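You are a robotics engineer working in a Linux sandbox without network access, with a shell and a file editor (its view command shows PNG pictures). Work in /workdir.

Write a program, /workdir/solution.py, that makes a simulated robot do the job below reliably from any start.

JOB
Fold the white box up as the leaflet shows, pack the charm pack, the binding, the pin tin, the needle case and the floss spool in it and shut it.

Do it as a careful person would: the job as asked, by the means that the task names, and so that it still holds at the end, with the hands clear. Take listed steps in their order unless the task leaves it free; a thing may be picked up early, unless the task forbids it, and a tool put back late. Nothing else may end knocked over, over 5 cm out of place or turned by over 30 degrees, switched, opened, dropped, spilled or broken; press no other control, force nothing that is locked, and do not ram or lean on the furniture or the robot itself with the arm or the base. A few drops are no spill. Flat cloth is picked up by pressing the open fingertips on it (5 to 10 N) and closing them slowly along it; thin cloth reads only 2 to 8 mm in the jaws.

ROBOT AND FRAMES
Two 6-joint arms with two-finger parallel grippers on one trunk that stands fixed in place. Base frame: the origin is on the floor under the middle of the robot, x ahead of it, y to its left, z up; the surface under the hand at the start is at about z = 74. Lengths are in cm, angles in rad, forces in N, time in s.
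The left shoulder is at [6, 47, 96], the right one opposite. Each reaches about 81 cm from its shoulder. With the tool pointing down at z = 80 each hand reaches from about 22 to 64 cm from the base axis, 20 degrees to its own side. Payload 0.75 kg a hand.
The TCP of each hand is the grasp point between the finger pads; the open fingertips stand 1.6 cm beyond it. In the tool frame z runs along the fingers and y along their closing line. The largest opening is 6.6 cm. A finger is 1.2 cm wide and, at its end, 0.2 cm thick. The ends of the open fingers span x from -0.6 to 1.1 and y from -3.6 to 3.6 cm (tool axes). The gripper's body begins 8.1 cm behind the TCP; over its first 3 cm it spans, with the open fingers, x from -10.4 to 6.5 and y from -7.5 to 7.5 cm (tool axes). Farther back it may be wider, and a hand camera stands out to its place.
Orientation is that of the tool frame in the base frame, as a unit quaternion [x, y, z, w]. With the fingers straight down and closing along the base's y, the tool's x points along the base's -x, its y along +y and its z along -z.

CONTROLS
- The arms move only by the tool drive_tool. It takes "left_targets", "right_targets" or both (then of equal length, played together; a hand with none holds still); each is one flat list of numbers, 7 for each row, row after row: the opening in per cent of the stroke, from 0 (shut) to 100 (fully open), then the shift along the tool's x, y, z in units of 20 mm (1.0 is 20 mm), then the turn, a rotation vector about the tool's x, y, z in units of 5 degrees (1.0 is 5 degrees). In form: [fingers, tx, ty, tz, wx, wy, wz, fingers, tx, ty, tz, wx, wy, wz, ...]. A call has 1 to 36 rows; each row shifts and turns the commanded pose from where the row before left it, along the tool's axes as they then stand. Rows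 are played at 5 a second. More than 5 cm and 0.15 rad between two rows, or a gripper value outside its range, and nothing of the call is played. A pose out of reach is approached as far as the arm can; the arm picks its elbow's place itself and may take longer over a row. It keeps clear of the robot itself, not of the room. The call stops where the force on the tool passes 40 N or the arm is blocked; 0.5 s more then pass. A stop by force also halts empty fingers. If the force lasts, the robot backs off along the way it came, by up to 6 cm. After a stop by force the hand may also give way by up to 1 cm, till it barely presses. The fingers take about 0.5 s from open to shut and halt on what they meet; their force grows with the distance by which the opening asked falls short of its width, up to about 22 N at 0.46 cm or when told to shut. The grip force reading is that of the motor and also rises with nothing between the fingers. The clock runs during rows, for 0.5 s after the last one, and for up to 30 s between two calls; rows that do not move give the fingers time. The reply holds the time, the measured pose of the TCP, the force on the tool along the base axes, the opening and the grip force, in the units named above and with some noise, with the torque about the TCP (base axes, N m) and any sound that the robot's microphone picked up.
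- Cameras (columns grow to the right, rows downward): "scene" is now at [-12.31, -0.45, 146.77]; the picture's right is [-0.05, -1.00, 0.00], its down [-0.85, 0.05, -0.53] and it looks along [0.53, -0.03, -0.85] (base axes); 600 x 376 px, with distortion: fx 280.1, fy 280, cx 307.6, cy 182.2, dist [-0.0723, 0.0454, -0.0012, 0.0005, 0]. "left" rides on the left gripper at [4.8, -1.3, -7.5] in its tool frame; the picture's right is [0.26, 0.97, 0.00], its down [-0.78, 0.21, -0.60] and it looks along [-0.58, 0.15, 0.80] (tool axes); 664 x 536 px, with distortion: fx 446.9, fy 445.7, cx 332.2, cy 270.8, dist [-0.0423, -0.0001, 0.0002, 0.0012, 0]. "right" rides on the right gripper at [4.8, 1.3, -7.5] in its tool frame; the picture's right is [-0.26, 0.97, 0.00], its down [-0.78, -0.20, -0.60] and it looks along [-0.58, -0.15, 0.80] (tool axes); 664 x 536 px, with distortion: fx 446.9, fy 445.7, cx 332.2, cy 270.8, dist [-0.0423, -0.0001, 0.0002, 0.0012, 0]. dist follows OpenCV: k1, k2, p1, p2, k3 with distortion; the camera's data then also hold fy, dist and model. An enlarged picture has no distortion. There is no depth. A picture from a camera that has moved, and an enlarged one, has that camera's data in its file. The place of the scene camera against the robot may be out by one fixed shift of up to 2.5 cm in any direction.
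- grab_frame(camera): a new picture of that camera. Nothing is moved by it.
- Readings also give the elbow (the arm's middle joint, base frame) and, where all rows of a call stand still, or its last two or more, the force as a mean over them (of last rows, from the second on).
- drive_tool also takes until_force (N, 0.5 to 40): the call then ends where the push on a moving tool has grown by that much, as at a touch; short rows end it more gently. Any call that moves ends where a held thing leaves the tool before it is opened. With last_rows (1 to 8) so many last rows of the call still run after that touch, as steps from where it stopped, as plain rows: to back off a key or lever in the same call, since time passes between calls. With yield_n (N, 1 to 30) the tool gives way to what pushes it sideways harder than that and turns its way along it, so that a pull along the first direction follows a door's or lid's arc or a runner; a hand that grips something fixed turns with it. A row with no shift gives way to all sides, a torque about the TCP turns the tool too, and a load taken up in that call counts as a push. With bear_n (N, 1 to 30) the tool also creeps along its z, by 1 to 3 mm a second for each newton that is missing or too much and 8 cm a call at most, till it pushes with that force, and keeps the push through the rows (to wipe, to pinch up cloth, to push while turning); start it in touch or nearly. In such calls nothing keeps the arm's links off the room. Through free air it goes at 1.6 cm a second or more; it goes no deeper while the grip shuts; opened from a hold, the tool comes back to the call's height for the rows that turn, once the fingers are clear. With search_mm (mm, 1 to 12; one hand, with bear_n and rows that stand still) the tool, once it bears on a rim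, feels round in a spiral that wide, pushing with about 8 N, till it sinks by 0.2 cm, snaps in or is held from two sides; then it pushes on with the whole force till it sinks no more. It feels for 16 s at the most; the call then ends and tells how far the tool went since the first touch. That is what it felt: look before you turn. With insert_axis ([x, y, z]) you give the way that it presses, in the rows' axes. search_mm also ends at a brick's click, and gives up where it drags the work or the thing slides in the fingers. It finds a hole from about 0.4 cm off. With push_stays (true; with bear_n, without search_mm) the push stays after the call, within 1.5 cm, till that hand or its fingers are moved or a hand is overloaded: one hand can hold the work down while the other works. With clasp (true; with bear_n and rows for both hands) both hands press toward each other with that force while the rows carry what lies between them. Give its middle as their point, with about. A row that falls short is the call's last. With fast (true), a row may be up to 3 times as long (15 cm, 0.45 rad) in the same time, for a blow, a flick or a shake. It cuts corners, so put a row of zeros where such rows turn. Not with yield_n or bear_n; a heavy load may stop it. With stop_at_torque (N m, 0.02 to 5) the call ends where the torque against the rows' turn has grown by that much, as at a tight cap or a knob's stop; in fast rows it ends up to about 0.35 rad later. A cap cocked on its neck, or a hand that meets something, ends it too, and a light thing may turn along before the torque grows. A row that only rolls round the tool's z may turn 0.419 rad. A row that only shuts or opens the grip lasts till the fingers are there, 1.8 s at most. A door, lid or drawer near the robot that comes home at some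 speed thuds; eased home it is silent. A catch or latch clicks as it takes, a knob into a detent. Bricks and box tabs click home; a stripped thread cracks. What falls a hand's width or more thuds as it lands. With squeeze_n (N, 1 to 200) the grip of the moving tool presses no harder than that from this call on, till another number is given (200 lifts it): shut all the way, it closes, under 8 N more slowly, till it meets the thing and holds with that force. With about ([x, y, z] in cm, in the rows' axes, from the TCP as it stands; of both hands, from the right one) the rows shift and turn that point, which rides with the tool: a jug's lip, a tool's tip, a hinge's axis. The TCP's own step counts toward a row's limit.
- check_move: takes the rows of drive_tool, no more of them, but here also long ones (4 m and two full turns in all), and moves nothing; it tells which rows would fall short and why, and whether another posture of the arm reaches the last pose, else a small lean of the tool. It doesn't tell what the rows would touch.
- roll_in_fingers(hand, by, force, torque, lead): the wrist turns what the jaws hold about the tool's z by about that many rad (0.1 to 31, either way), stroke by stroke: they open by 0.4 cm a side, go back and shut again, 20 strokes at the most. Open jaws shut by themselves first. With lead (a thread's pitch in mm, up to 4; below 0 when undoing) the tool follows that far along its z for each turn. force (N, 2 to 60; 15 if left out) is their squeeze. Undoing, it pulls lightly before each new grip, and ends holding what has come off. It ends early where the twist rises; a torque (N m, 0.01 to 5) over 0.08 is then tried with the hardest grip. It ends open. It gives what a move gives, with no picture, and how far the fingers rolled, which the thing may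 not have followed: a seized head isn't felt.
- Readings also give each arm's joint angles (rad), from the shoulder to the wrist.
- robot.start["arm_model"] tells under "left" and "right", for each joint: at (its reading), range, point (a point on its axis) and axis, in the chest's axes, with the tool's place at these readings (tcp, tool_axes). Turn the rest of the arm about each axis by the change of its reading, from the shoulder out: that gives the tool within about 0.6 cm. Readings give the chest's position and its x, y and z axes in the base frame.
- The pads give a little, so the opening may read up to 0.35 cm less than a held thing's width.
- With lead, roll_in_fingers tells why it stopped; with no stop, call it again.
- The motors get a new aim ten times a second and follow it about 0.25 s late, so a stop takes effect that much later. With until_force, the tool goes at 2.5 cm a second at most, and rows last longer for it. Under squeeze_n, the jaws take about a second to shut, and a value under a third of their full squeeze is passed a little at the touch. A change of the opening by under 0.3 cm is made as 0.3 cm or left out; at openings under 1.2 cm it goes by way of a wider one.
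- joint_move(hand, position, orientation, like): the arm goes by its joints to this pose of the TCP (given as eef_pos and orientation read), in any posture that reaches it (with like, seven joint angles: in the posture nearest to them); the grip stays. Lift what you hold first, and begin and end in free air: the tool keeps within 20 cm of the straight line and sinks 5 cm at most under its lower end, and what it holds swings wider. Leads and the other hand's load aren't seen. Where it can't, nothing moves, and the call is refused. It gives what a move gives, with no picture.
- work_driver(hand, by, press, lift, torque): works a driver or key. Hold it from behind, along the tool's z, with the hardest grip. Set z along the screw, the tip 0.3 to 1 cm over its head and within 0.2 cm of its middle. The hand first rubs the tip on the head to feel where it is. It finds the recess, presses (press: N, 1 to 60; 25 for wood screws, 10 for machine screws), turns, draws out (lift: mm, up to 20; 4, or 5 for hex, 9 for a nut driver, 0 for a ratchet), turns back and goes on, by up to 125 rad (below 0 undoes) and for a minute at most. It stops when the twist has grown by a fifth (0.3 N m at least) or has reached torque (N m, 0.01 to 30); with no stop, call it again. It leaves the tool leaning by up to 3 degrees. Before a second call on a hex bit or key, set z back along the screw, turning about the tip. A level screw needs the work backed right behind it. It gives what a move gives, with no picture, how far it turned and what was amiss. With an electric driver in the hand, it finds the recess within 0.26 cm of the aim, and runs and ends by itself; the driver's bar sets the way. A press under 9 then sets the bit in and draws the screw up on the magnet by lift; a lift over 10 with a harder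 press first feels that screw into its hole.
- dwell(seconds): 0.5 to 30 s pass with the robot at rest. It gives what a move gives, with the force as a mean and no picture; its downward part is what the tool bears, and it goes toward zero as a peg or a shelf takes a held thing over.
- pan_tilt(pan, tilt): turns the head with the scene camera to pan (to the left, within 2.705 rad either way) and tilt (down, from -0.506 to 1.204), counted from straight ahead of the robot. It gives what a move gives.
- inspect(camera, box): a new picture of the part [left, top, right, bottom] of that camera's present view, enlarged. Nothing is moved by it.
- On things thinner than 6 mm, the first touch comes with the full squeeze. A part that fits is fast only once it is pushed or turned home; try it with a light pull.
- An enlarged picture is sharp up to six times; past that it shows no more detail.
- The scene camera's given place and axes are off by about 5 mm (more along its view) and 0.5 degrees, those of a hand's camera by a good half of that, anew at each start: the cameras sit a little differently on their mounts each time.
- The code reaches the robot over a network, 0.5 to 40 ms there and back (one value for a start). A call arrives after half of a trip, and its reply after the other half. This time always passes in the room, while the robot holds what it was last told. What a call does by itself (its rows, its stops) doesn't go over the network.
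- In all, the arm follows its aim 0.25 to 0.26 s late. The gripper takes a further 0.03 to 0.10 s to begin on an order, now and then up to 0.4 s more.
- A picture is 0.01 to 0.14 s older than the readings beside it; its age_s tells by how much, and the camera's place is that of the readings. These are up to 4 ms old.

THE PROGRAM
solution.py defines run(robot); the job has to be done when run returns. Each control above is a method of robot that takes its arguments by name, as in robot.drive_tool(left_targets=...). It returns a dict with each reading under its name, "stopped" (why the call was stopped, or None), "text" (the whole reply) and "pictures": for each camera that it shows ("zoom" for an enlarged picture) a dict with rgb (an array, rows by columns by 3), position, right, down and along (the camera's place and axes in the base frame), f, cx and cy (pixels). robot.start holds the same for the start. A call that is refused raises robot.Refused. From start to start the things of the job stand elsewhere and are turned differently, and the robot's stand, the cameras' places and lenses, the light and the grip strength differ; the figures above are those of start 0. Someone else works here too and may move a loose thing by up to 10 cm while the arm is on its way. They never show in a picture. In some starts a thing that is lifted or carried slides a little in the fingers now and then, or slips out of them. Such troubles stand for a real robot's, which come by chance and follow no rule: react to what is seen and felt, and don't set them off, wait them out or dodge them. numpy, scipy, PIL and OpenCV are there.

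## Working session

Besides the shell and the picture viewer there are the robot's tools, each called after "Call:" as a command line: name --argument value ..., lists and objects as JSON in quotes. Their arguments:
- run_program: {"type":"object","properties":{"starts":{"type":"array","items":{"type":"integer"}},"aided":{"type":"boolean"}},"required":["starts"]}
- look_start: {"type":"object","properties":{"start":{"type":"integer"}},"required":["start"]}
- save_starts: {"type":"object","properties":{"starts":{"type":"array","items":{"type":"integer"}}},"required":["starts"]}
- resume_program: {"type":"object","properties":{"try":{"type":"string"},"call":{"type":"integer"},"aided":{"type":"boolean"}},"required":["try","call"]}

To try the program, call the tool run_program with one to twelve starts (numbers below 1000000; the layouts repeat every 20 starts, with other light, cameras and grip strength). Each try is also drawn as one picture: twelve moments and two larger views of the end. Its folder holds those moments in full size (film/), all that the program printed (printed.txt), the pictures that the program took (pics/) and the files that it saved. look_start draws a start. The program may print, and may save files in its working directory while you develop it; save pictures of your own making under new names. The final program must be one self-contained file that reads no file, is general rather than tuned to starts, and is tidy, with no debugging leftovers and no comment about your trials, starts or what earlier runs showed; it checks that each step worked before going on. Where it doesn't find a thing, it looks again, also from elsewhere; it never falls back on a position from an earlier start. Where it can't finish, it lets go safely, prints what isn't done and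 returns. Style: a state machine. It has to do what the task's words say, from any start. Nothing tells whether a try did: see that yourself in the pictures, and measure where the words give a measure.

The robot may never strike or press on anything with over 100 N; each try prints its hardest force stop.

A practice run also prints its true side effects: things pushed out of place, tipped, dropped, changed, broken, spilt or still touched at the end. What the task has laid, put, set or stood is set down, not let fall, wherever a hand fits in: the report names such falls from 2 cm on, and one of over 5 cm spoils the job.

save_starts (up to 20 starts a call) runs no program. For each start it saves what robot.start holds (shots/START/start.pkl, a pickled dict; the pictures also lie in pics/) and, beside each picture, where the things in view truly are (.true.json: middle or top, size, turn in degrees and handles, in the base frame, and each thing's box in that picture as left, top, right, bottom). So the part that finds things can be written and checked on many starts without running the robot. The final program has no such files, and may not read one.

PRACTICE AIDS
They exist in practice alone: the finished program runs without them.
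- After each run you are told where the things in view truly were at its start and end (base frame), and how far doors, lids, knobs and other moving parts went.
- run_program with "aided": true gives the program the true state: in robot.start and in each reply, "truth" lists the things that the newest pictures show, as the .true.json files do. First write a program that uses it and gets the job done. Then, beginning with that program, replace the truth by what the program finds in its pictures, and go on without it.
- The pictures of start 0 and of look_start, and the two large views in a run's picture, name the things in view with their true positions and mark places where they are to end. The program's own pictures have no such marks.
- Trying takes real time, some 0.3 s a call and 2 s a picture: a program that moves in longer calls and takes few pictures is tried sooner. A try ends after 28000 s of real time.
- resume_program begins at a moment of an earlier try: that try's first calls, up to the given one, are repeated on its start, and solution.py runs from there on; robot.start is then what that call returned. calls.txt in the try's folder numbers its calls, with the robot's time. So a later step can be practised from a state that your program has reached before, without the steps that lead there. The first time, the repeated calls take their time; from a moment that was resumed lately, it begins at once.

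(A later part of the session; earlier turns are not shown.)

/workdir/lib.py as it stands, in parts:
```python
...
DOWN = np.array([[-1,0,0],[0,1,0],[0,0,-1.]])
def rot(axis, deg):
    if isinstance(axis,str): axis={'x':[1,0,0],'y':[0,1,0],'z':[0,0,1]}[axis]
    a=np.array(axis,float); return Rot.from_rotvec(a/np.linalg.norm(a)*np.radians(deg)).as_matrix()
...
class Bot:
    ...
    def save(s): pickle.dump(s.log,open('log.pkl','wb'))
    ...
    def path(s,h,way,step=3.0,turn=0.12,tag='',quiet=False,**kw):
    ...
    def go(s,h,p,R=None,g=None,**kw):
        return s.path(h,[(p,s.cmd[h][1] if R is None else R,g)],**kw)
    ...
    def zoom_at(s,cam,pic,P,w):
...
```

Call:
run_program --starts '[0]' --aided true

```text
start 0: the program ran to its end; ended at 21 s after 31 calls; force stops 0; side effects: none; picture: runs/003_start0/film.png
truly, at the start (base frame, cm): white box middle [43.1, 22.2, 74.1], turned -6.0 degrees; charm pack middle [52.4, -8.8, 75.7], turned -86.0 degrees; white box inside top [43.1, 22.4, 74.3], turned -6.0 degrees; binding middle [47.4, -16.4, 75.9], turned -90.0 degrees; pin tin middle [42.4, -8.4, 75.7], turned -90.0 degrees; needle case middle [33.4, -10.0, 75.6], turned -96.0 degrees; floss spool middle [37.9, -16.9, 76.0], turned -90.0 degrees; white box left side middle [31.6, 23.5, 74.1], turned to 0.0 degrees (shut 90.0, open 0.0); white box front wall middle [41.8, 10.2, 74.1], turned to -0.0 degrees (shut 90.0, open 0.0); white box wall top middle [41.5, 7.5, 74.1], turned to -0.0 degrees (shut 90.0, open 0.0); white box left front ear middle [30.3, 11.3, 74.1], turned to -0.0 degrees (shut 90.0, open 0.0); white box back wall middle [44.5, 34.2, 74.1], turned to -0.0 degrees (shut 90.0, open 0.0); white box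 right side middle [54.6, 20.9, 74.1], turned to 0.0 degrees (shut 90.0, open 0.0); white box inner wall middle [41.2, 4.8, 74.1], turned to 0.0 degrees (shut 90.0, open 0.0); white box left back ear middle [33.0, 35.4, 74.1], turned to 0.0 degrees (shut 90.0, open 0.0); white box right front ear middle [53.2, 8.8, 74.1], turned to -0.0 degrees (shut 90.0, open 0.0)
truly, at the end (base frame, cm): white box middle [43.1, 22.2, 74.1], turned -6.0 degrees; charm pack middle [52.4, -8.8, 75.7], turned -86.0 degrees; binding middle [47.4, -16.4, 75.9], turned -90.0 degrees; pin tin middle [42.4, -8.4, 75.7], turned -90.0 degrees; needle case middle [33.4, -10.0, 75.6], turned -96.0 degrees; floss spool middle [37.9, -16.9, 76.0], turned -90.0 degrees; white box left front ear middle [30.3, 11.3, 74.1], turned to -0.0 degrees (shut 90.0, open 0.0); white box wall top middle [41.5, 7.5, 74.1], turned to -0.0 degrees (shut 90.0, open 0.0); white box front wall middle [41.8, 10.2, 74.1], turned to -0.0 degrees (shut 90.0, open 0.0); white box inner wall middle [41.2, 4.8, 74.1], turned to 0.0 degrees (shut 90.0, open 0.0); white box left side middle [31.6, 23.5, 74.1], turned to 0.0 degrees (shut 90.0, open 0.0); white box right front ear middle [53.2, 8.8, 74.1], turned to -0.0 degrees (shut 90.0, open 0.0); kit box parts board middle [43.4, -12.4, 74.4], turned -90.0 degrees; white box left back ear middle [33.0, 35.4, 74.1], turned to 0.0 degrees (shut 90.0, open 0.0); white box right side middle [54.6, 20.9, 74.1], turned to 0.0 degrees (shut 90.0, open 0.0); white box back wall middle [44.5, 34.2, 74.1], turned to -0.0 degrees (shut 90.0, open 0.0)
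truly, parts that move: white box left side turns from 90 (shut) to 0 (open) degrees: 0 at the start, 0 to 0 on the way, 0 at the end; white box front wall turns from 90 (shut) to 0 (open) degrees: -0 at the start, -0 to -0 on the way, -0 at the end; white box wall top turns from 90 (shut) to 0 (open) degrees: -0 at the start, -0 to -0 on the way, -0 at the end; white box left front ear turns from 90 (shut) to 0 (open) degrees: -0 at the start, -0 to -0 on the way, -0 at the end; white box back wall turns from 90 (shut) to 0 (open) degrees: -0 at the start, -0 to -0 on the way, -0 at the end; white box right side turns from 90 (shut) to 0 (open) degrees: 0 at the start, 0 to 0 on the way, 0 at the end; white box inner wall turns from 90 (shut) to 0 (open) degrees: 0 at the start, 0 to 0 on the way, 0 at the end; white box left back ear turns from 90 (shut) to 0 (open) degrees: 0 at the start, 0 to 0 on the way, 0 at the end
/workdir/runs/003_start0 ['.link', 'solution.py', 'printed.txt', 'pics'] True
 l t=3.8 cmd=[ 25.  62. 105.] err=[-0.24 -0.28 -0.67] rerr=[-1.6 -0.3  0.4] F=[-3.7, -4.4, -3.6] w=6.6 
 r t=6.1 cmd=[ 25. -35. 105.] err=[0.02 0.23 0.05] rerr=[ 0.6 -0.1 -0.3] F=[3.9, 2.7, 2.4] w=6.6 
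 l t=10.3 cmd=[ 30.  10. 100.] err=[-0.03  0.43  0.01] rerr=[ 0.5 -0.2 -0.2] F=[-4.8, 7.4, -2.7] w=6.6 
drift l t=11.0 cmd=[ 30.  10. 100.] err=[0.   0.37 0.  ] rerr=[ 0.5 -0.2 -0.1] F=[-5.0, 8.3, -2.5] w=6.6 
drift l t=11.7 cmd=[ 30.   10.  100.5] err=[ 0.05  0.29 -0.02] rerr=[ 0.5 -0.2 -0.1] F=[-3.8, 8.6, -3.5] w=6.6 
drift l t=12.4 cmd=[ 30.  10. 100.] err=[0.17 0.13 0.44] rerr=[ 0.1 -0.5 -0.1] F=[0.1, 1.6, 1.3] w=6.6 
drift l t=13.2 cmd=[ 30.   10.  100.5] err=[ 0.06  0.28 -0.01] rerr=[ 0.5 -0.2 -0.1] F=[-4.4, 7.8, -2.8] w=6.6 
drift l t=13.9 cmd=[ 30.  10. 100.] err=[0.19 0.1  0.43] rerr=[ 0.1 -0.5 -0.1] F=[-0.2, 1.0, 2.3] w=6.6 
drift l t=14.6 cmd=[ 30.   10.  100.5] err=[ 0.07  0.25 -0.09] rerr=[ 0.5 -0.2 -0.1] F=[-2.6, 5.6, -1.5] w=6.6 
 l t=16.5 cmd=[ 30.  10. 100.] err=[ 0.09 -0.04 -0.46] rerr=[ 0.7 -0.   0.3] F=[3.4, -8.6, 0.6] w=6.6 
 l t=17.6 cmd=[ 30.  10. 100.] err=[ 0.19  0.06 -0.38] rerr=[ 0.9 -0.3  0.2] F=[2.5, -4.4, -1.4] w=0.0 
 l t=21.0 cmd=[ 30.  10. 100.] err=[ 0.13  0.14 -0.41] rerr=[ 0.7 -0.3  0.6] F=[1.1, -1.5, -2.2] w=0.0
```

```bash
cd /workdir; ls runs/003_start0/pics | grep png | tr '\n' ' '; cat > mont.py <<'EOF'
import sys
from PIL import Image, ImageDraw
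def mont(files,out,cols=2,scale=1.0):
    ims=[Image.open(f).convert('RGB') for f in files]
    ims=[i.resize((int(i.width*scale),int(i.height*scale)),Image.LANCZOS) for i in ims]
    w=max(i.width for i in ims); h=max(i.height for i in ims)
    W=Image.new('RGB',(w*min(cols,len(ims)),h*((len(ims)+cols-1)//cols)))
    for k,i in enumerate(ims):
        ImageDraw.Draw(i).text((3,3),files[k].split('/')[-1][:-4],fill=(255,255,0))
        W.paste(i,((k%cols)*w,(k//cols)*h))
    W.save(out)
if __name__=='__main__':
    mont(sys.argv[4:],sys.argv[1],int(sys.argv[2]),float(sys.argv[3]))
EOF
p=runs/003_start0/pics; python3 mont.py v/a.png 2 1.2 $p/01[3-6]_zoom.png;  python3 mont.py v/b.png 2 1.0 $p/02[5-9]*.png $p/03*.png
```

```text
000_left.png 000_right.png 000_scene.png 004_scene.png 005_zoom.png 006_zoom.png 007_zoom.png 008_zoom.png 009_zoom.png 010_zoom.png 011_zoom.png 012_zoom.png 013_zoom.png 014_zoom.png 015_zoom.png 016_zoom.png 017_zoom.png 026_zoom.png 028_zoom.png 031_zoom.png 032_left.png 034_zoom.png 
```

View /workdir/v/a.png

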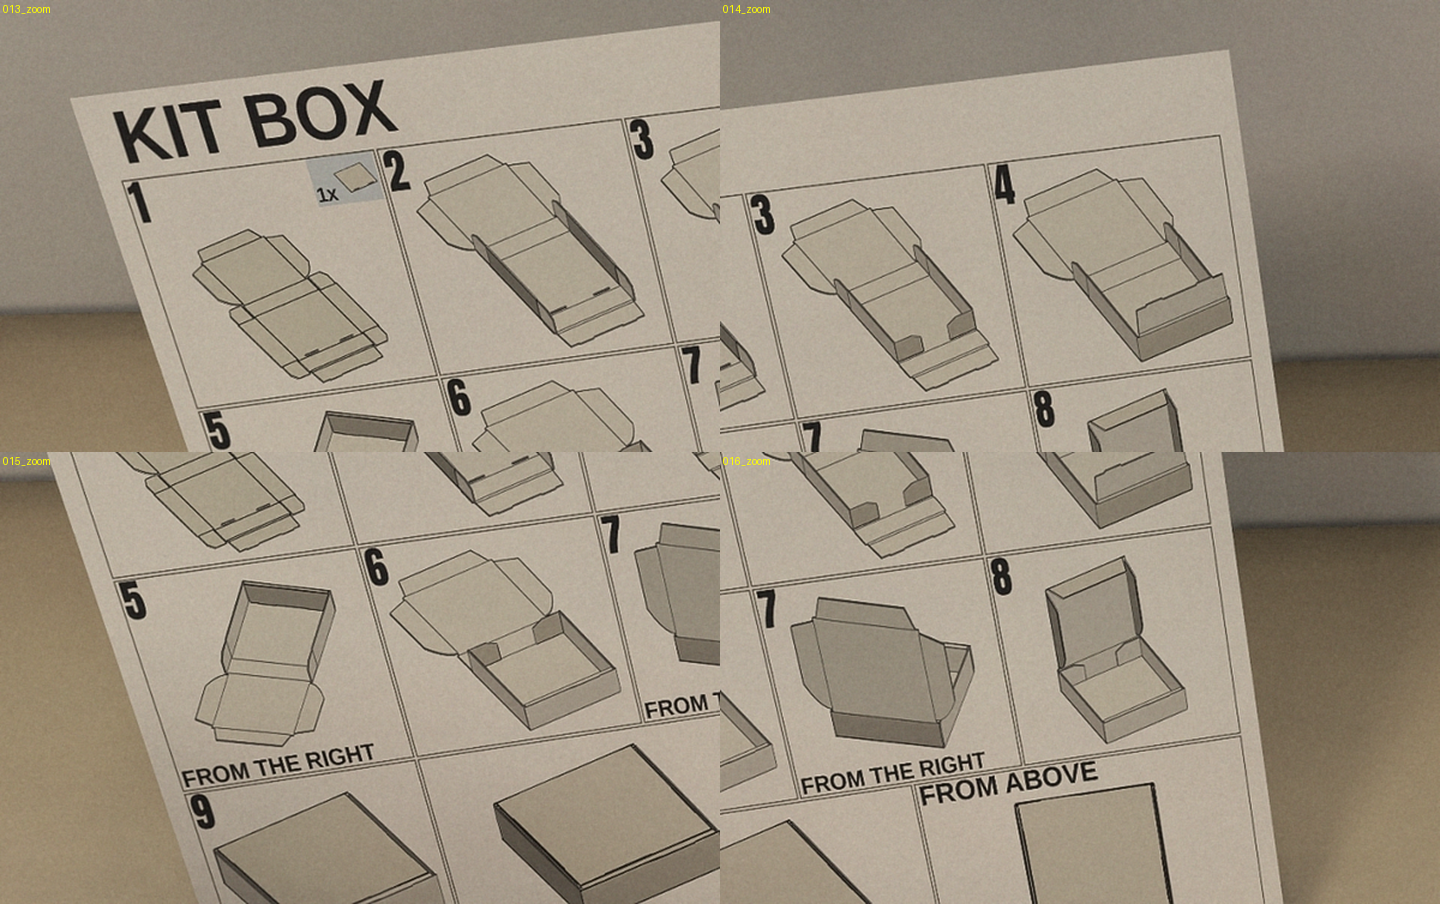

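View /workdir/v/b.png

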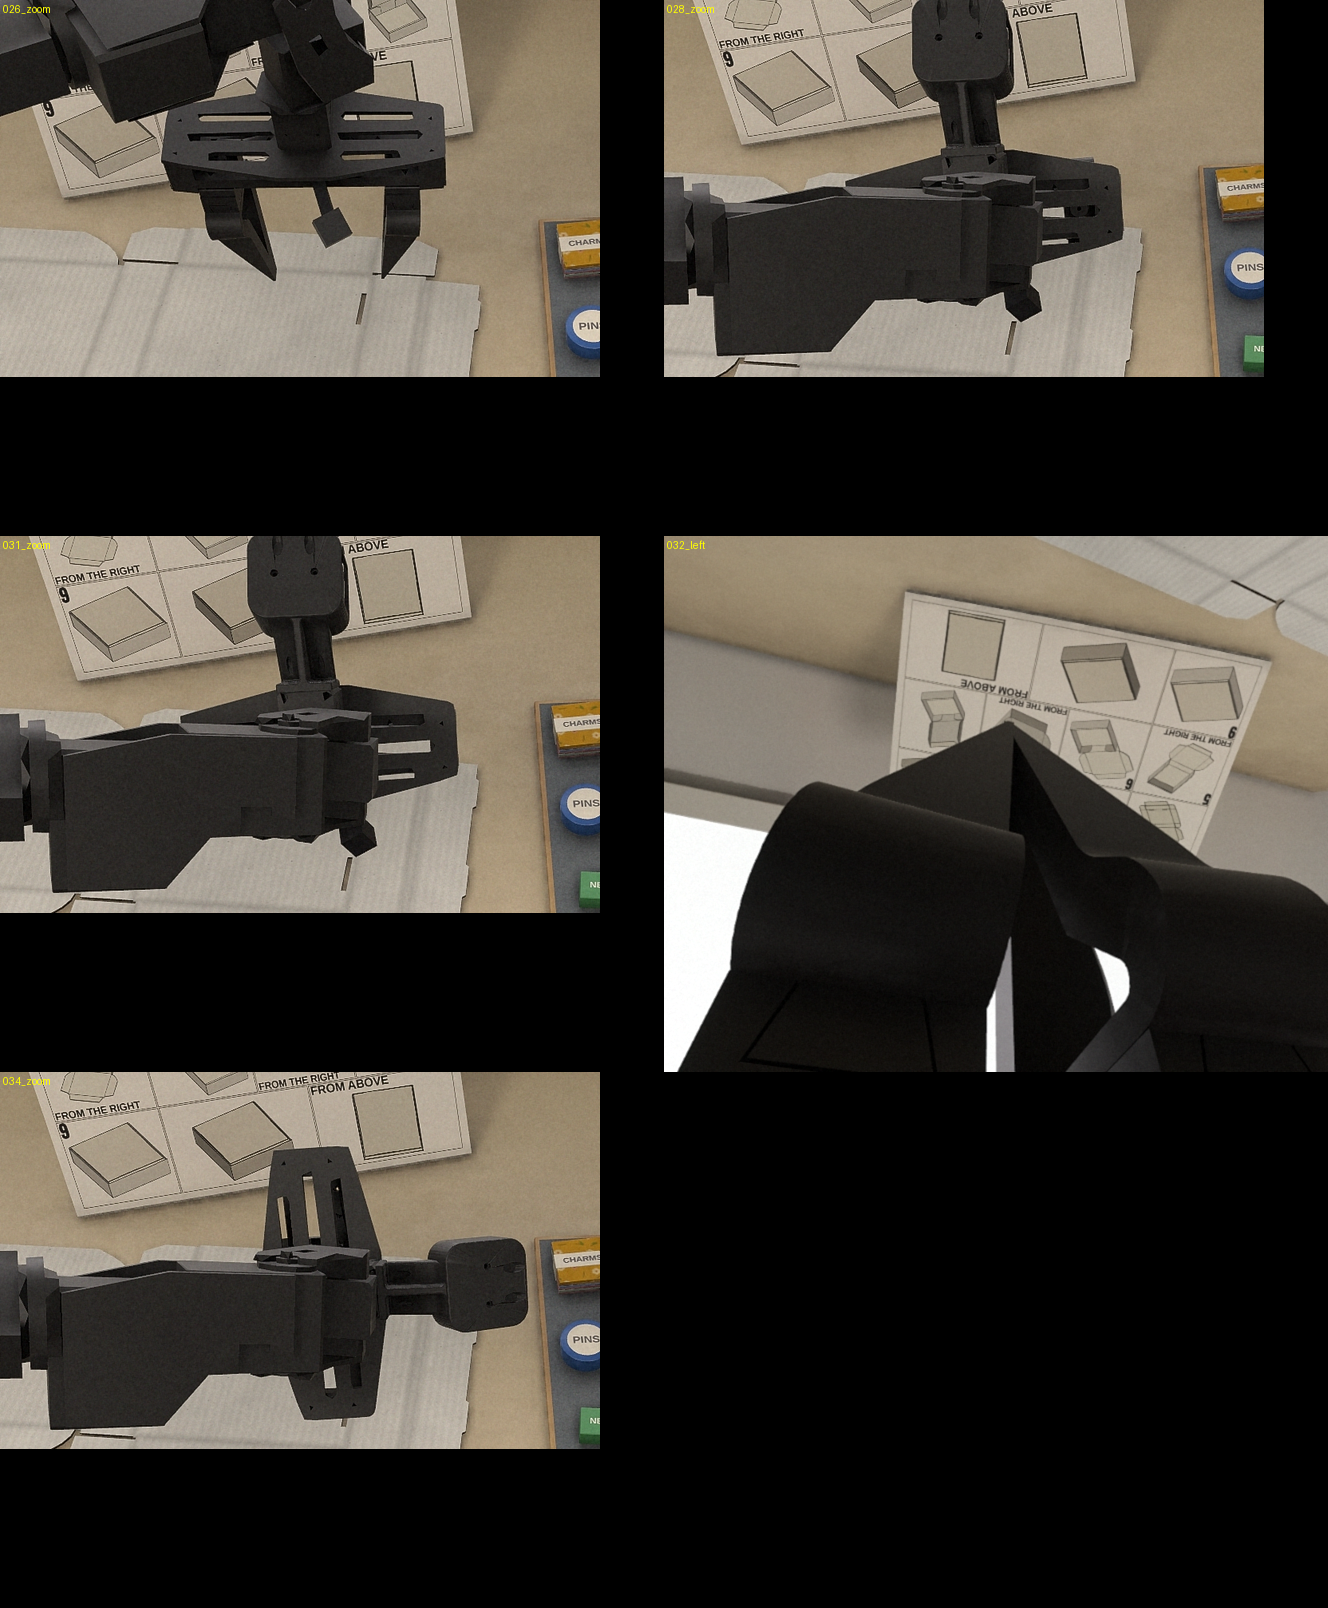

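```bash
cd /workdir; cat > vis.py <<'EOF'
import json, numpy as np, cv2
from PIL import Image
def load(f):
    d=json.load(open(f.replace('.png','.json')))
    for k in ('position','right','down','along','dist'):
        if k in d: d[k]=np.array(d[k],float)
    d['rgb']=np.array(Image.open(f).convert('RGB')); return d
def proj(pic,P):
    d=np.asarray(P,float)-pic['position']; z=d@pic['along']
    x,y=d@pic['right']/z,d@pic['down']/z
    if 'dist' in pic:
        k1,k2,p1,p2,k3=pic['dist']; r2=x*x+y*y; k=1+k1*r2+k2*r2*r2+k3*r2**3
        x,y=x*k+2*p1*x*y+p2*(r2+2*x*x), y*k+p1*(r2+2*y*y)+2*p2*x*y
    return np.stack([pic['cx']+pic['f']*x,pic['cy']+pic.get('fy',pic['f'])*y],-1)
EOF
cat > t.py <<'EOF'
from vis import *
p='runs/003_start0/pics/'
c=np.array([43.1,22.2,74.3]); a=np.radians(-6.4); U=np.array([np.cos(a),np.sin(a),0]); V=np.array([-np.sin(a),np.cos(a),0])
res=0.035
vs=np.arange(-23,41,res); us=np.arange(17,-17,-res)
P=c+us[:,None,None]*U+vs[None,:,None]*V
acc=np.zeros(P.shape); W=np.zeros(P.shape[:2])
for i in range(5,13):
    pic=load(p+f'{i:03d}_zoom.png'); q=proj(pic,P).astype(np.float32)
    im=cv2.remap(pic['rgb'],q[...,0],q[...,1],cv2.INTER_CUBIC)
    w=np.clip(np.minimum(np.minimum(q[...,0],599-q[...,0]),np.minimum(q[...,1],376-q[...,1]))-3,0,None)
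    acc+=im*w[...,None]; W+=w
im=(acc/np.maximum(W,1e-6)[...,None]); im=np.clip((im-60)*1.7,0,255).astype(np.uint8)
for v in range(-22,41,2):
    x=int((v+23)/res); cv2.line(im,(x,0),(x,8),(255,0,0),1); cv2.putText(im,str(v),(x-8,22),0,0.4,(255,0,0))
for u in range(-16,17,2):
    y=int((17-u)/res); cv2.line(im,(0,y),(8,y),(255,0,0),1); cv2.putText(im,str(u),(10,y+4),0,0.4,(255,0,0))
Image.fromarray(im).save('v/a.png'); print(im.shape)
EOF
python3 t.py
```

```text
(972, 1829, 3)
```

View /workdir/v/a.png

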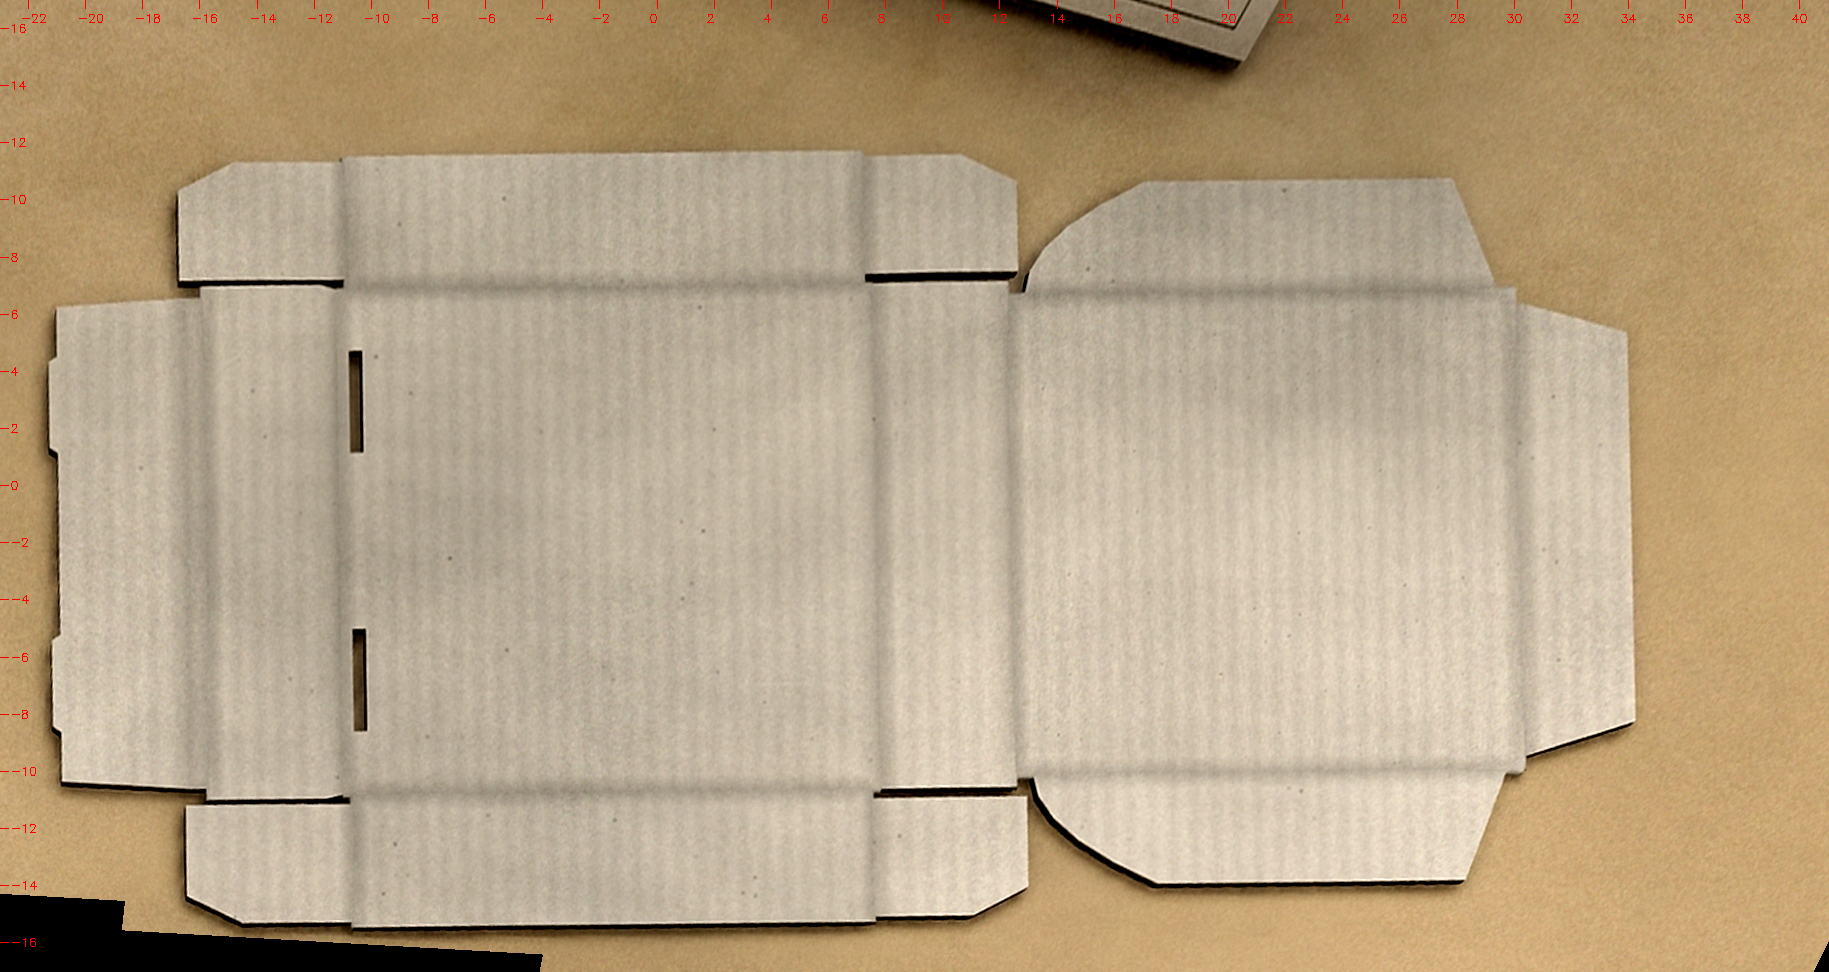

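```bash
cd /workdir; cat > kin.py <<'EOF'
import numpy as np, pickle
from scipy.spatial.transform import Rotation as Rot
IDX=[0,1,3,4,5,6]
def rv(a,t):
    K=np.array([[0,-a[2],a[1]],[a[2],0,-a[0]],[-a[1],a[0],0]]); return np.eye(3)+np.sin(t)*K+(1-np.cos(t))*K@K
class Arm:
    def __init__(s,m,chest=(0,0,96)):
        s.q0=np.array(m['at'])[IDX]; s.pt=np.array(m['point'])[IDX]+chest; s.ax=np.array(m['axis'])[IDX]; s.ax/=np.linalg.norm(s.ax,axis=1)[:,None]
        s.rng=np.array(m['range'])[IDX]; s.tcp=np.array(m['tcp'])+chest; s.R=Rot.from_matrix(np.array(m['tool_axes']).T).as_matrix()
    def fk(s,q,full=False):
        R=np.eye(3); t=np.zeros(3); pts=[];axs=[]
        for i in range(6):
            pts.append(R@s.pt[i]+t); axs.append(R@s.ax[i])
            Q=rv(s.ax[i],q[i]-s.q0[i]); t=t+R@(s.pt[i]-Q@s.pt[i]); R=R@Q
        p=R@s.tcp+t
        if full: return p,R@s.R,np.array(pts),np.array(axs)
        return p,R@s.R
    def jac(s,q):
        p,R,pts,axs=s.fk(q,True); return np.vstack([np.cross(axs,p-pts).T,axs.T])
    def ik(s,p,R,q=None,it=60):
        q=(s.q0 if q is None else q).copy()
        for _ in range(it):
            p0,R0=s.fk(q); e=np.r_[p-p0,20*Rot.from_matrix(R@R0.T).as_rotvec()]
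            if np.linalg.norm(e)<1e-3: break
            J=s.jac(q); J[3:]*=20
            d=np.linalg.solve(J.T@J+0.5*np.eye(6),J.T@e); d*=min(1,0.3/np.abs(d).max())
            q=np.clip(q+d,s.rng[:,0],s.rng[:,1])
        return q,np.linalg.norm(e)
def arms(start=0):
    d=pickle.load(open(f'/workdir/shots/{start}/start.pkl','rb'))
    return {h:Arm(d['arm_model'][h]) for h in ('left','right')}
EOF
cat >> lib.py <<'EOF'
def tool(yaw=0,tilt=0,toward=0):
    """yaw: turn about the vertical; tilt: fingers lean so that they point toward azimuth 'toward'."""
    ax=[np.sin(np.radians(toward)),-np.cos(np.radians(toward)),0]
    return rot(ax,tilt)@rot('z',yaw)@DOWN
EOF
cat > solution.py <<'EOF'
import sys; sys.path.insert(0,'/workdir')
from lib import *
def run(robot):
    b=Bot(robot)
    b.go('left',[25,62,105],DOWN,quiet=True); b.go('right',[25,-35,105],DOWN,quiet=True)
    sc=b.pic('scene')['pictures']['scene']
    for P in [(42,12,74),(42,42,74)]: b.zoom_at('scene',sc,P,45)
    L=[((33,45,92),0,0,0),((33,25,95),0,0,0),((30,25,84),0,0,0),((40,12,84),-60,0,0),((48,20,84),-90,0,0),((43,35,84),-90,0,0),((45,30,90),-90,25,90),
       ((50,25,84),-140,0,0),((40,20,84),-40,30,180),((35,20,84),60,0,0),((40,10,84),90,0,0),((40,10,84),90,30,90),((40,30,84),0,30,-90),((33,25,95),0,0,0)]
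    for p,y,t,w in L:
        b.go('left',p,tool(y,t,w),quiet=True); b.pic('left')
    b.go('left',[25,62,105],DOWN,quiet=True)
    for p,y,t,w in [((30,0,95),60,0,0),((35,3,86),90,10,60),((40,8,86),90,30,60),((40,14,84),90,45,70),((40,14,84),-20,45,70),((30,12,84),0,40,70),((30,0,95),60,0,0)]:
        b.go('right',p,tool(y,t,w)); b.pic('right')
    b.save()
EOF
```

```text
(no output)
```

Call:
run_program --starts '[0,3,6]'

```text
start 0: the program ran to its end; ended at 55 s after 48 calls; force stops 0; side effects: none; picture: runs/004_start0/film.png
truly, at the start (base frame, cm): white box middle [43.1, 22.2, 74.1], turned -6.0 degrees; charm pack middle [52.4, -8.8, 75.7], turned -86.0 degrees; white box inside top [43.1, 22.4, 74.3], turned -6.0 degrees; binding middle [47.4, -16.4, 75.9], turned -90.0 degrees; pin tin middle [42.4, -8.4, 75.7], turned -90.0 degrees; needle case middle [33.4, -10.0, 75.6], turned -96.0 degrees; floss spool middle [37.9, -16.9, 76.0], turned -90.0 degrees; white box left side middle [31.6, 23.5, 74.1], turned to 0.0 degrees (shut 90.0, open 0.0); white box front wall middle [41.8, 10.2, 74.1], turned to -0.0 degrees (shut 90.0, open 0.0); white box wall top middle [41.5, 7.5, 74.1], turned to -0.0 degrees (shut 90.0, open 0.0); white box left front ear middle [30.3, 11.3, 74.1], turned to -0.0 degrees (shut 90.0, open 0.0); white box back wall middle [44.5, 34.2, 74.1], turned to -0.0 degrees (shut 90.0, open 0.0); white box right side middle [54.6, 20.9, 74.1], turned to 0.0 degrees (shut 90.0, open 0.0); white box inner wall middle [41.2, 4.8, 74.1], turned to 0.0 degrees (shut 90.0, open 0.0); white box left back ear middle [33.0, 35.4, 74.1], turned to 0.0 degrees (shut 90.0, open 0.0); white box right front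 ear middle [53.2, 8.8, 74.1], turned to -0.0 degrees (shut 90.0, open 0.0)
truly, at the end (base frame, cm): white box middle [43.1, 22.2, 74.1], turned -6.0 degrees; charm pack middle [52.4, -8.8, 75.7], turned -86.0 degrees; white box inside top [43.1, 22.4, 74.3], turned -6.0 degrees; binding middle [47.4, -16.4, 75.9], turned -90.0 degrees; pin tin middle [42.4, -8.4, 75.7], turned -90.0 degrees; needle case middle [33.4, -10.0, 75.6], turned -96.0 degrees; floss spool middle [37.9, -16.9, 76.0], turned -90.0 degrees; white box left front ear middle [30.3, 11.3, 74.1], turned to -0.0 degrees (shut 90.0, open 0.0); white box inner wall middle [41.2, 4.8, 74.1], turned to 0.0 degrees (shut 90.0, open 0.0); white box wall top middle [41.5, 7.5, 74.1], turned to -0.0 degrees (shut 90.0, open 0.0); white box front wall middle [41.8, 10.2, 74.1], turned to -0.0 degrees (shut 90.0, open 0.0); kit box parts board middle [43.4, -12.4, 74.4], turned -90.0 degrees; white box left side middle [31.6, 23.5, 74.1], turned to 0.0 degrees (shut 90.0, open 0.0); white box right front ear middle [53.2, 8.8, 74.1], turned to -0.0 degrees (shut 90.0, open 0.0); white box left lid wing middle [35.3, 47.2, 74.1], turned to 0.0 degrees (shut 90.0, open 0.0); white box right side middle [54.6, 20.9, 74.1], turned to 0.0 degrees (shut 90.0, open 0.0)
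truly, parts that move: white box left side turns from 90 (shut) to 0 (open) degrees: 0 at the start, 0 to 0 on the way, 0 at the end; white box front wall turns from 90 (shut) to 0 (open) degrees: -0 at the start, -0 to -0 on the way, -0 at the end; white box wall top turns from 90 (shut) to 0 (open) degrees: -0 at the start, -0 to -0 on the way, -0 at the end; white box left front ear turns from 90 (shut) to 0 (open) degrees: -0 at the start, -0 to -0 on the way, -0 at the end; white box back wall turns from 90 (shut) to 0 (open) degrees: -0 at the start, -0 to -0 on the way, -0 at the end; white box right side turns from 90 (shut) to 0 (open) degrees: 0 at the start, 0 to 0 on the way, 0 at the end; white box inner wall turns from 90 (shut) to 0 (open) degrees: 0 at the start, 0 to 0 on the way, 0 at the end; white box left back ear turns from 90 (shut) to 0 (open) degrees: 0 at the start, 0 to 0 on the way, 0 at the end
 r t=43.3 cmd=[30.  0. 95.] err=[ 0.03 -0.16  0.07] rerr=[-0.  -0.2 -0.4] F=[-6.4, -12.1, -2.6] w=6.6 
 r t=45.0 cmd=[35.  3. 86.] err=[-0.07  0.22  0.47] rerr=[ 0.3 -0.1  0.1] F=[-1.0, 0.8, 3.2] w=6.6 
 r t=46.3 cmd=[40.  8. 86.] err=[-0.28 -0.04  0.01] rerr=[-0.7  0.5  0.2] F=[-7.9, -11.7, 0.0] w=6.6 
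 r t=47.4 cmd=[40. 14. 84.] err=[ 0.18 -0.42 -0.17] rerr=[-1.1  0.6 -0.3] F=[-7.4, -12.2, 2.3] w=6.6 
 r t=51.1 cmd=[40. 14. 84.] err=[ 0.2  -0.1   0.03] rerr=[-0.2  0.  -0.1] F=[-2.0, -4.5, 1.3] w=6.6 
 r t=52.5 cmd=[30. 12. 84.] err=[-0.14 -0.07 -1.4 ] rerr=[-1.4  0.7  0.1] F=[5.1, 11.8, -4.5] w=6.6 
 r t=55.2 cmd=[30.  0. 95.] err=[ 0.22 -0.15 -0.82] rerr=[-1.   0.5 -0.5] F=[-1.1, -2.9, -4.1] w=6.6

start 3: the program ran to its end; ended at 55 s after 48 calls; force stops 0; side effects: none; picture: runs/004_start3/film.png
truly, at the start (base frame, cm): white box middle [41.9, 22.9, 74.1], turned 24.0 degrees; charm pack middle [52.8, -8.3, 75.7], turned -83.0 degrees; white box inside top [41.8, 23.0, 74.3], turned 24.0 degrees; binding middle [48.2, -16.0, 75.9], turned -87.0 degrees; pin tin middle [42.8, -8.3, 75.7], turned -87.0 degrees; needle case middle [33.9, -10.2, 75.6], turned -93.0 degrees; floss spool middle [38.7, -17.0, 76.0], turned -87.0 degrees; white box left side middle [31.3, 18.3, 74.1], turned to 0.0 degrees (shut 90.0, open 0.0); kit box parts board middle [44.0, -12.2, 74.4], turned -87.0 degrees; white box front wall middle [46.7, 11.8, 74.1], turned to -0.0 degrees (shut 90.0, open 0.0); white box left front ear middle [36.2, 7.1, 74.1], turned to -0.0 degrees (shut 90.0, open 0.0); white box left back ear middle [26.5, 29.3, 74.1], turned to 0.0 degrees (shut 90.0, open 0.0); white box back wall middle [37.1, 34.0, 74.1], turned to -0.0 degrees (shut 90.0, open 0.0); white box wall top middle [47.8, 9.3, 74.1], turned to -0.0 degrees (shut 90.0, open 0.0); white box right side middle [52.5, 27.5, 74.1], turned to 0.0 degrees (shut 90.0, open 0.0); white box inner wall middle [48.9, 6.8, 74.1], turned to 0.0 degrees (shut 90.0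, open 0.0)
truly, at the end (base frame, cm): white box middle [41.9, 22.9, 74.1], turned 24.0 degrees; charm pack middle [52.8, -8.3, 75.7], turned -83.0 degrees; white box inside top [41.8, 23.0, 74.3], turned 24.0 degrees; binding middle [48.2, -16.0, 75.9], turned -87.0 degrees; pin tin middle [42.8, -8.3, 75.7], turned -87.0 degrees; needle case middle [33.9, -10.2, 75.6], turned -93.0 degrees; floss spool middle [38.7, -17.0, 76.0], turned -87.0 degrees; white box left front ear middle [36.2, 7.1, 74.1], turned to -0.0 degrees (shut 90.0, open 0.0); white box left side middle [31.3, 18.3, 74.1], turned to 0.0 degrees (shut 90.0, open 0.0); kit box parts board middle [44.0, -12.2, 74.4], turned -87.0 degrees; white box wall top middle [47.8, 9.3, 74.1], turned to -0.0 degrees (shut 90.0, open 0.0); white box inner wall middle [48.9, 6.8, 74.1], turned to 0.0 degrees (shut 90.0, open 0.0); white box front wall middle [46.7, 11.8, 74.1], turned to -0.0 degrees (shut 90.0, open 0.0); white box lid flap middle [28.1, 54.7, 74.1], turned to 0.0 degrees (shut 90.0, open 0.0); white box left back ear middle [26.5, 29.3, 74.1], turned to 0.0 degrees (shut 90.0, open 0.0); white box lid middle [32.5, 44.6, 74.1], turned to 0.0 degrees (shut 90.0, open 0.0)
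truly, parts that move: white box left side turns from 90 (shut) to 0 (open) degrees: 0 at the start, 0 to 0 on the way, 0 at the end; white box front wall turns from 90 (shut) to 0 (open) degrees: -0 at the start, -0 to -0 on the way, -0 at the end; white box left front ear turns from 90 (shut) to 0 (open) degrees: -0 at the start, -0 to -0 on the way, -0 at the end; white box left back ear turns from 90 (shut) to 0 (open) degrees: 0 at the start, 0 to 0 on the way, 0 at the end; white box back wall turns from 90 (shut) to 0 (open) degrees: -0 at the start, -0 to -0 on the way, -0 at the end; white box wall top turns from 90 (shut) to 0 (open) degrees: -0 at the start, -0 to -0 on the way, -0 at the end; white box right side turns from 90 (shut) to 0 (open) degrees: 0 at the start, 0 to 0 on the way, 0 at the end; white box inner wall turns from 90 (shut) to 0 (open) degrees: 0 at the start, 0 to 0 on the way, 0 at the end
 r t=42.9 cmd=[30.  0. 95.] err=[ 0.16 -0.32  0.08] rerr=[-0.2 -0.1 -0.7] F=[-7.1, -14.3, -3.1] w=6.6 
 r t=44.6 cmd=[35.  3. 86.] err=[-0.24  0.32  0.52] rerr=[ 0.3 -0.3 -0.3] F=[0.9, 2.2, 4.2] w=6.6 
 r t=46.0 cmd=[40.  8. 86.] err=[-0.28  0.09  0.13] rerr=[-0.4  0.3  0. ] F=[-5.6, -7.3, 1.7] w=6.6 
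 r t=47.1 cmd=[40. 14. 84.] err=[ 0.02 -0.45 -0.1 ] rerr=[-1.1  0.3 -0.4] F=[-8.7, -13.4, 3.5] w=6.6 
 r t=50.8 cmd=[40. 14. 84.] err=[-0.08  0.01 -0.04] rerr=[-0.6 -0.2  0.7] F=[-3.0, -4.9, 2.1] w=6.6 
 r t=52.1 cmd=[30. 12. 84.] err=[ 0.12 -0.01 -1.15] rerr=[-1.   0.1 -0.1] F=[6.5, 11.8, -4.1] w=6.6 
 r t=54.9 cmd=[30.  0. 95.] err=[-0.02  0.15 -0.8 ] rerr=[-0.8  0.3 -0.5] F=[-3.2, -7.2, -4.1] w=6.6

start 6: the program ran to its end; ended at 56 s after 48 calls; force stops 0; side effects: none; picture: runs/004_start6/film.png
truly, at the start (base frame, cm): white box middle [44.7, 20.9, 74.1], turned 0.0 degrees; charm pack middle [51.7, -8.0, 75.7], turned -86.0 degrees; white box inside top [44.7, 21.1, 74.3], turned 0.0 degrees; binding middle [46.6, -15.5, 75.9], turned -90.0 degrees; pin tin middle [41.7, -7.5, 75.7], turned -90.0 degrees; needle case middle [32.7, -8.9, 75.6], turned -96.0 degrees; floss spool middle [37.1, -16.0, 76.0], turned -90.0 degrees; kit box parts board middle [42.6, -11.5, 74.4], turned -90.0 degrees; doll quilt middle [64.1, -33.2, 75.9], its own corners [[61.7, -37.5, 74.1], [55.2, -32.1, 74.1], [77.2, -33.3, 74.1], [72.4, -44.7, 74.1]], 26% lying open; white box left front ear middle [33.1, 8.7, 74.1], turned to -0.0 degrees (shut 90.0, open 0.0); white box left side middle [33.2, 21.0, 74.1], turned to 0.0 degrees (shut 90.0, open 0.0); white box inner wall middle [44.7, 3.4, 74.1], turned to 0.0 degrees (shut 90.0, open 0.0); white box front wall middle [44.7, 8.9, 74.1], turned to -0.0 degrees (shut 90.0, open 0.0); white box wall top middle [44.7, 6.1, 74.1], turned to -0.0 degrees (shut 90.0, open 0.0); white box left back ear middle [33.2, 33.0, 74.1], turned to 0.0 degrees (shut 90.0, open 0.0); white box back wall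 middle [44.7, 33.0, 74.1], turned to -0.0 degrees (shut 90.0, open 0.0)
truly, at the end (base frame, cm): white box middle [44.7, 20.9, 74.1], turned 0.0 degrees; charm pack middle [51.7, -8.0, 75.7], turned -86.0 degrees; white box inside top [44.7, 21.1, 74.3], turned 0.0 degrees; binding middle [46.6, -15.5, 75.9], turned -90.0 degrees; pin tin middle [41.7, -7.5, 75.7], turned -90.0 degrees; needle case middle [32.7, -8.9, 75.6], turned -96.0 degrees; floss spool middle [37.1, -16.0, 76.0], turned -90.0 degrees; white box left front ear middle [33.1, 8.7, 74.1], turned to -0.0 degrees (shut 90.0, open 0.0); white box inner wall middle [44.7, 3.4, 74.1], turned to 0.0 degrees (shut 90.0, open 0.0); white box wall top middle [44.7, 6.1, 74.1], turned to -0.0 degrees (shut 90.0, open 0.0); kit box parts board middle [42.6, -11.5, 74.4], turned -90.0 degrees; white box front wall middle [44.7, 8.9, 74.1], turned to -0.0 degrees (shut 90.0, open 0.0); white box left side middle [33.2, 21.0, 74.1], turned to 0.0 degrees (shut 90.0, open 0.0); white box right front ear middle [56.3, 8.7, 74.1], turned to -0.0 degrees (shut 90.0, open 0.0); white box left lid wing middle [34.2, 44.9, 74.1], turned to 0.0 degrees (shut 90.0, open 0.0); white box lid flap middle [44.8, 55.7, 74.1], turned to 0.0 degrees (shut 90.0, open 0.0)
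truly, parts that move: white box left front ear turns from 90 (shut) to 0 (open) degrees: -0 at the start, -0 to -0 on the way, -0 at the end; white box left side turns from 90 (shut) to 0 (open) degrees: 0 at the start, 0 to 0 on the way, 0 at the end; white box inner wall turns from 90 (shut) to 0 (open) degrees: 0 at the start, 0 to 0 on the way, 0 at the end; white box front wall turns from 90 (shut) to 0 (open) degrees: -0 at the start, -0 to -0 on the way, -0 at the end; white box wall top turns from 90 (shut) to 0 (open) degrees: -0 at the start, -0 to -0 on the way, -0 at the end; white box left back ear turns from 90 (shut) to 0 (open) degrees: 0 at the start, 0 to 0 on the way, 0 at the end; white box back wall turns from 90 (shut) to 0 (open) degrees: -0 at the start, -0 to -0 on the way, -0 at the end; white box left lid wing turns from 90 (shut) to 0 (open) degrees: 0 at the start, 0 to 0 on the way, 0 at the end
 r t=43.8 cmd=[30.  0. 95.] err=[ 0.17 -0.42 -0.19] rerr=[-0.6 -0.5 -0.7] F=[-6.3, -12.2, -2.4] w=6.6 
 r t=45.4 cmd=[35.  3. 86.] err=[0.18 0.1  0.42] rerr=[-0.1 -0.9 -0.2] F=[0.1, 0.8, 3.3] w=6.6 
 r t=46.6 cmd=[40.  8. 86.] err=[0.01 0.01 0.17] rerr=[-0.6 -0.4  0.1] F=[-2.1, -2.2, 2.1] w=6.6 
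 r t=48.0 cmd=[40. 14. 84.] err=[ 0.4  -0.42 -0.28] rerr=[-1.2 -0.  -0.3] F=[-5.1, -6.9, 2.7] w=6.6 
 r t=51.8 cmd=[40. 14. 84.] err=[ 0.31 -0.22 -0.25] rerr=[-0.9 -0.6  0.5] F=[-1.0, -1.8, 1.7] w=6.6 
 r t=53.2 cmd=[30. 12. 84.] err=[ 0.15 -0.22 -1.52] rerr=[-1.9 -0.1  0.1] F=[4.9, 11.8, -4.6] w=6.6 
 r t=56.0 cmd=[30.  0. 95.] err=[ 0.22 -0.23 -0.81] rerr=[-1.2 -0.  -0.7] F=[-2.6, -5.2, -2.9] w=6.6
```

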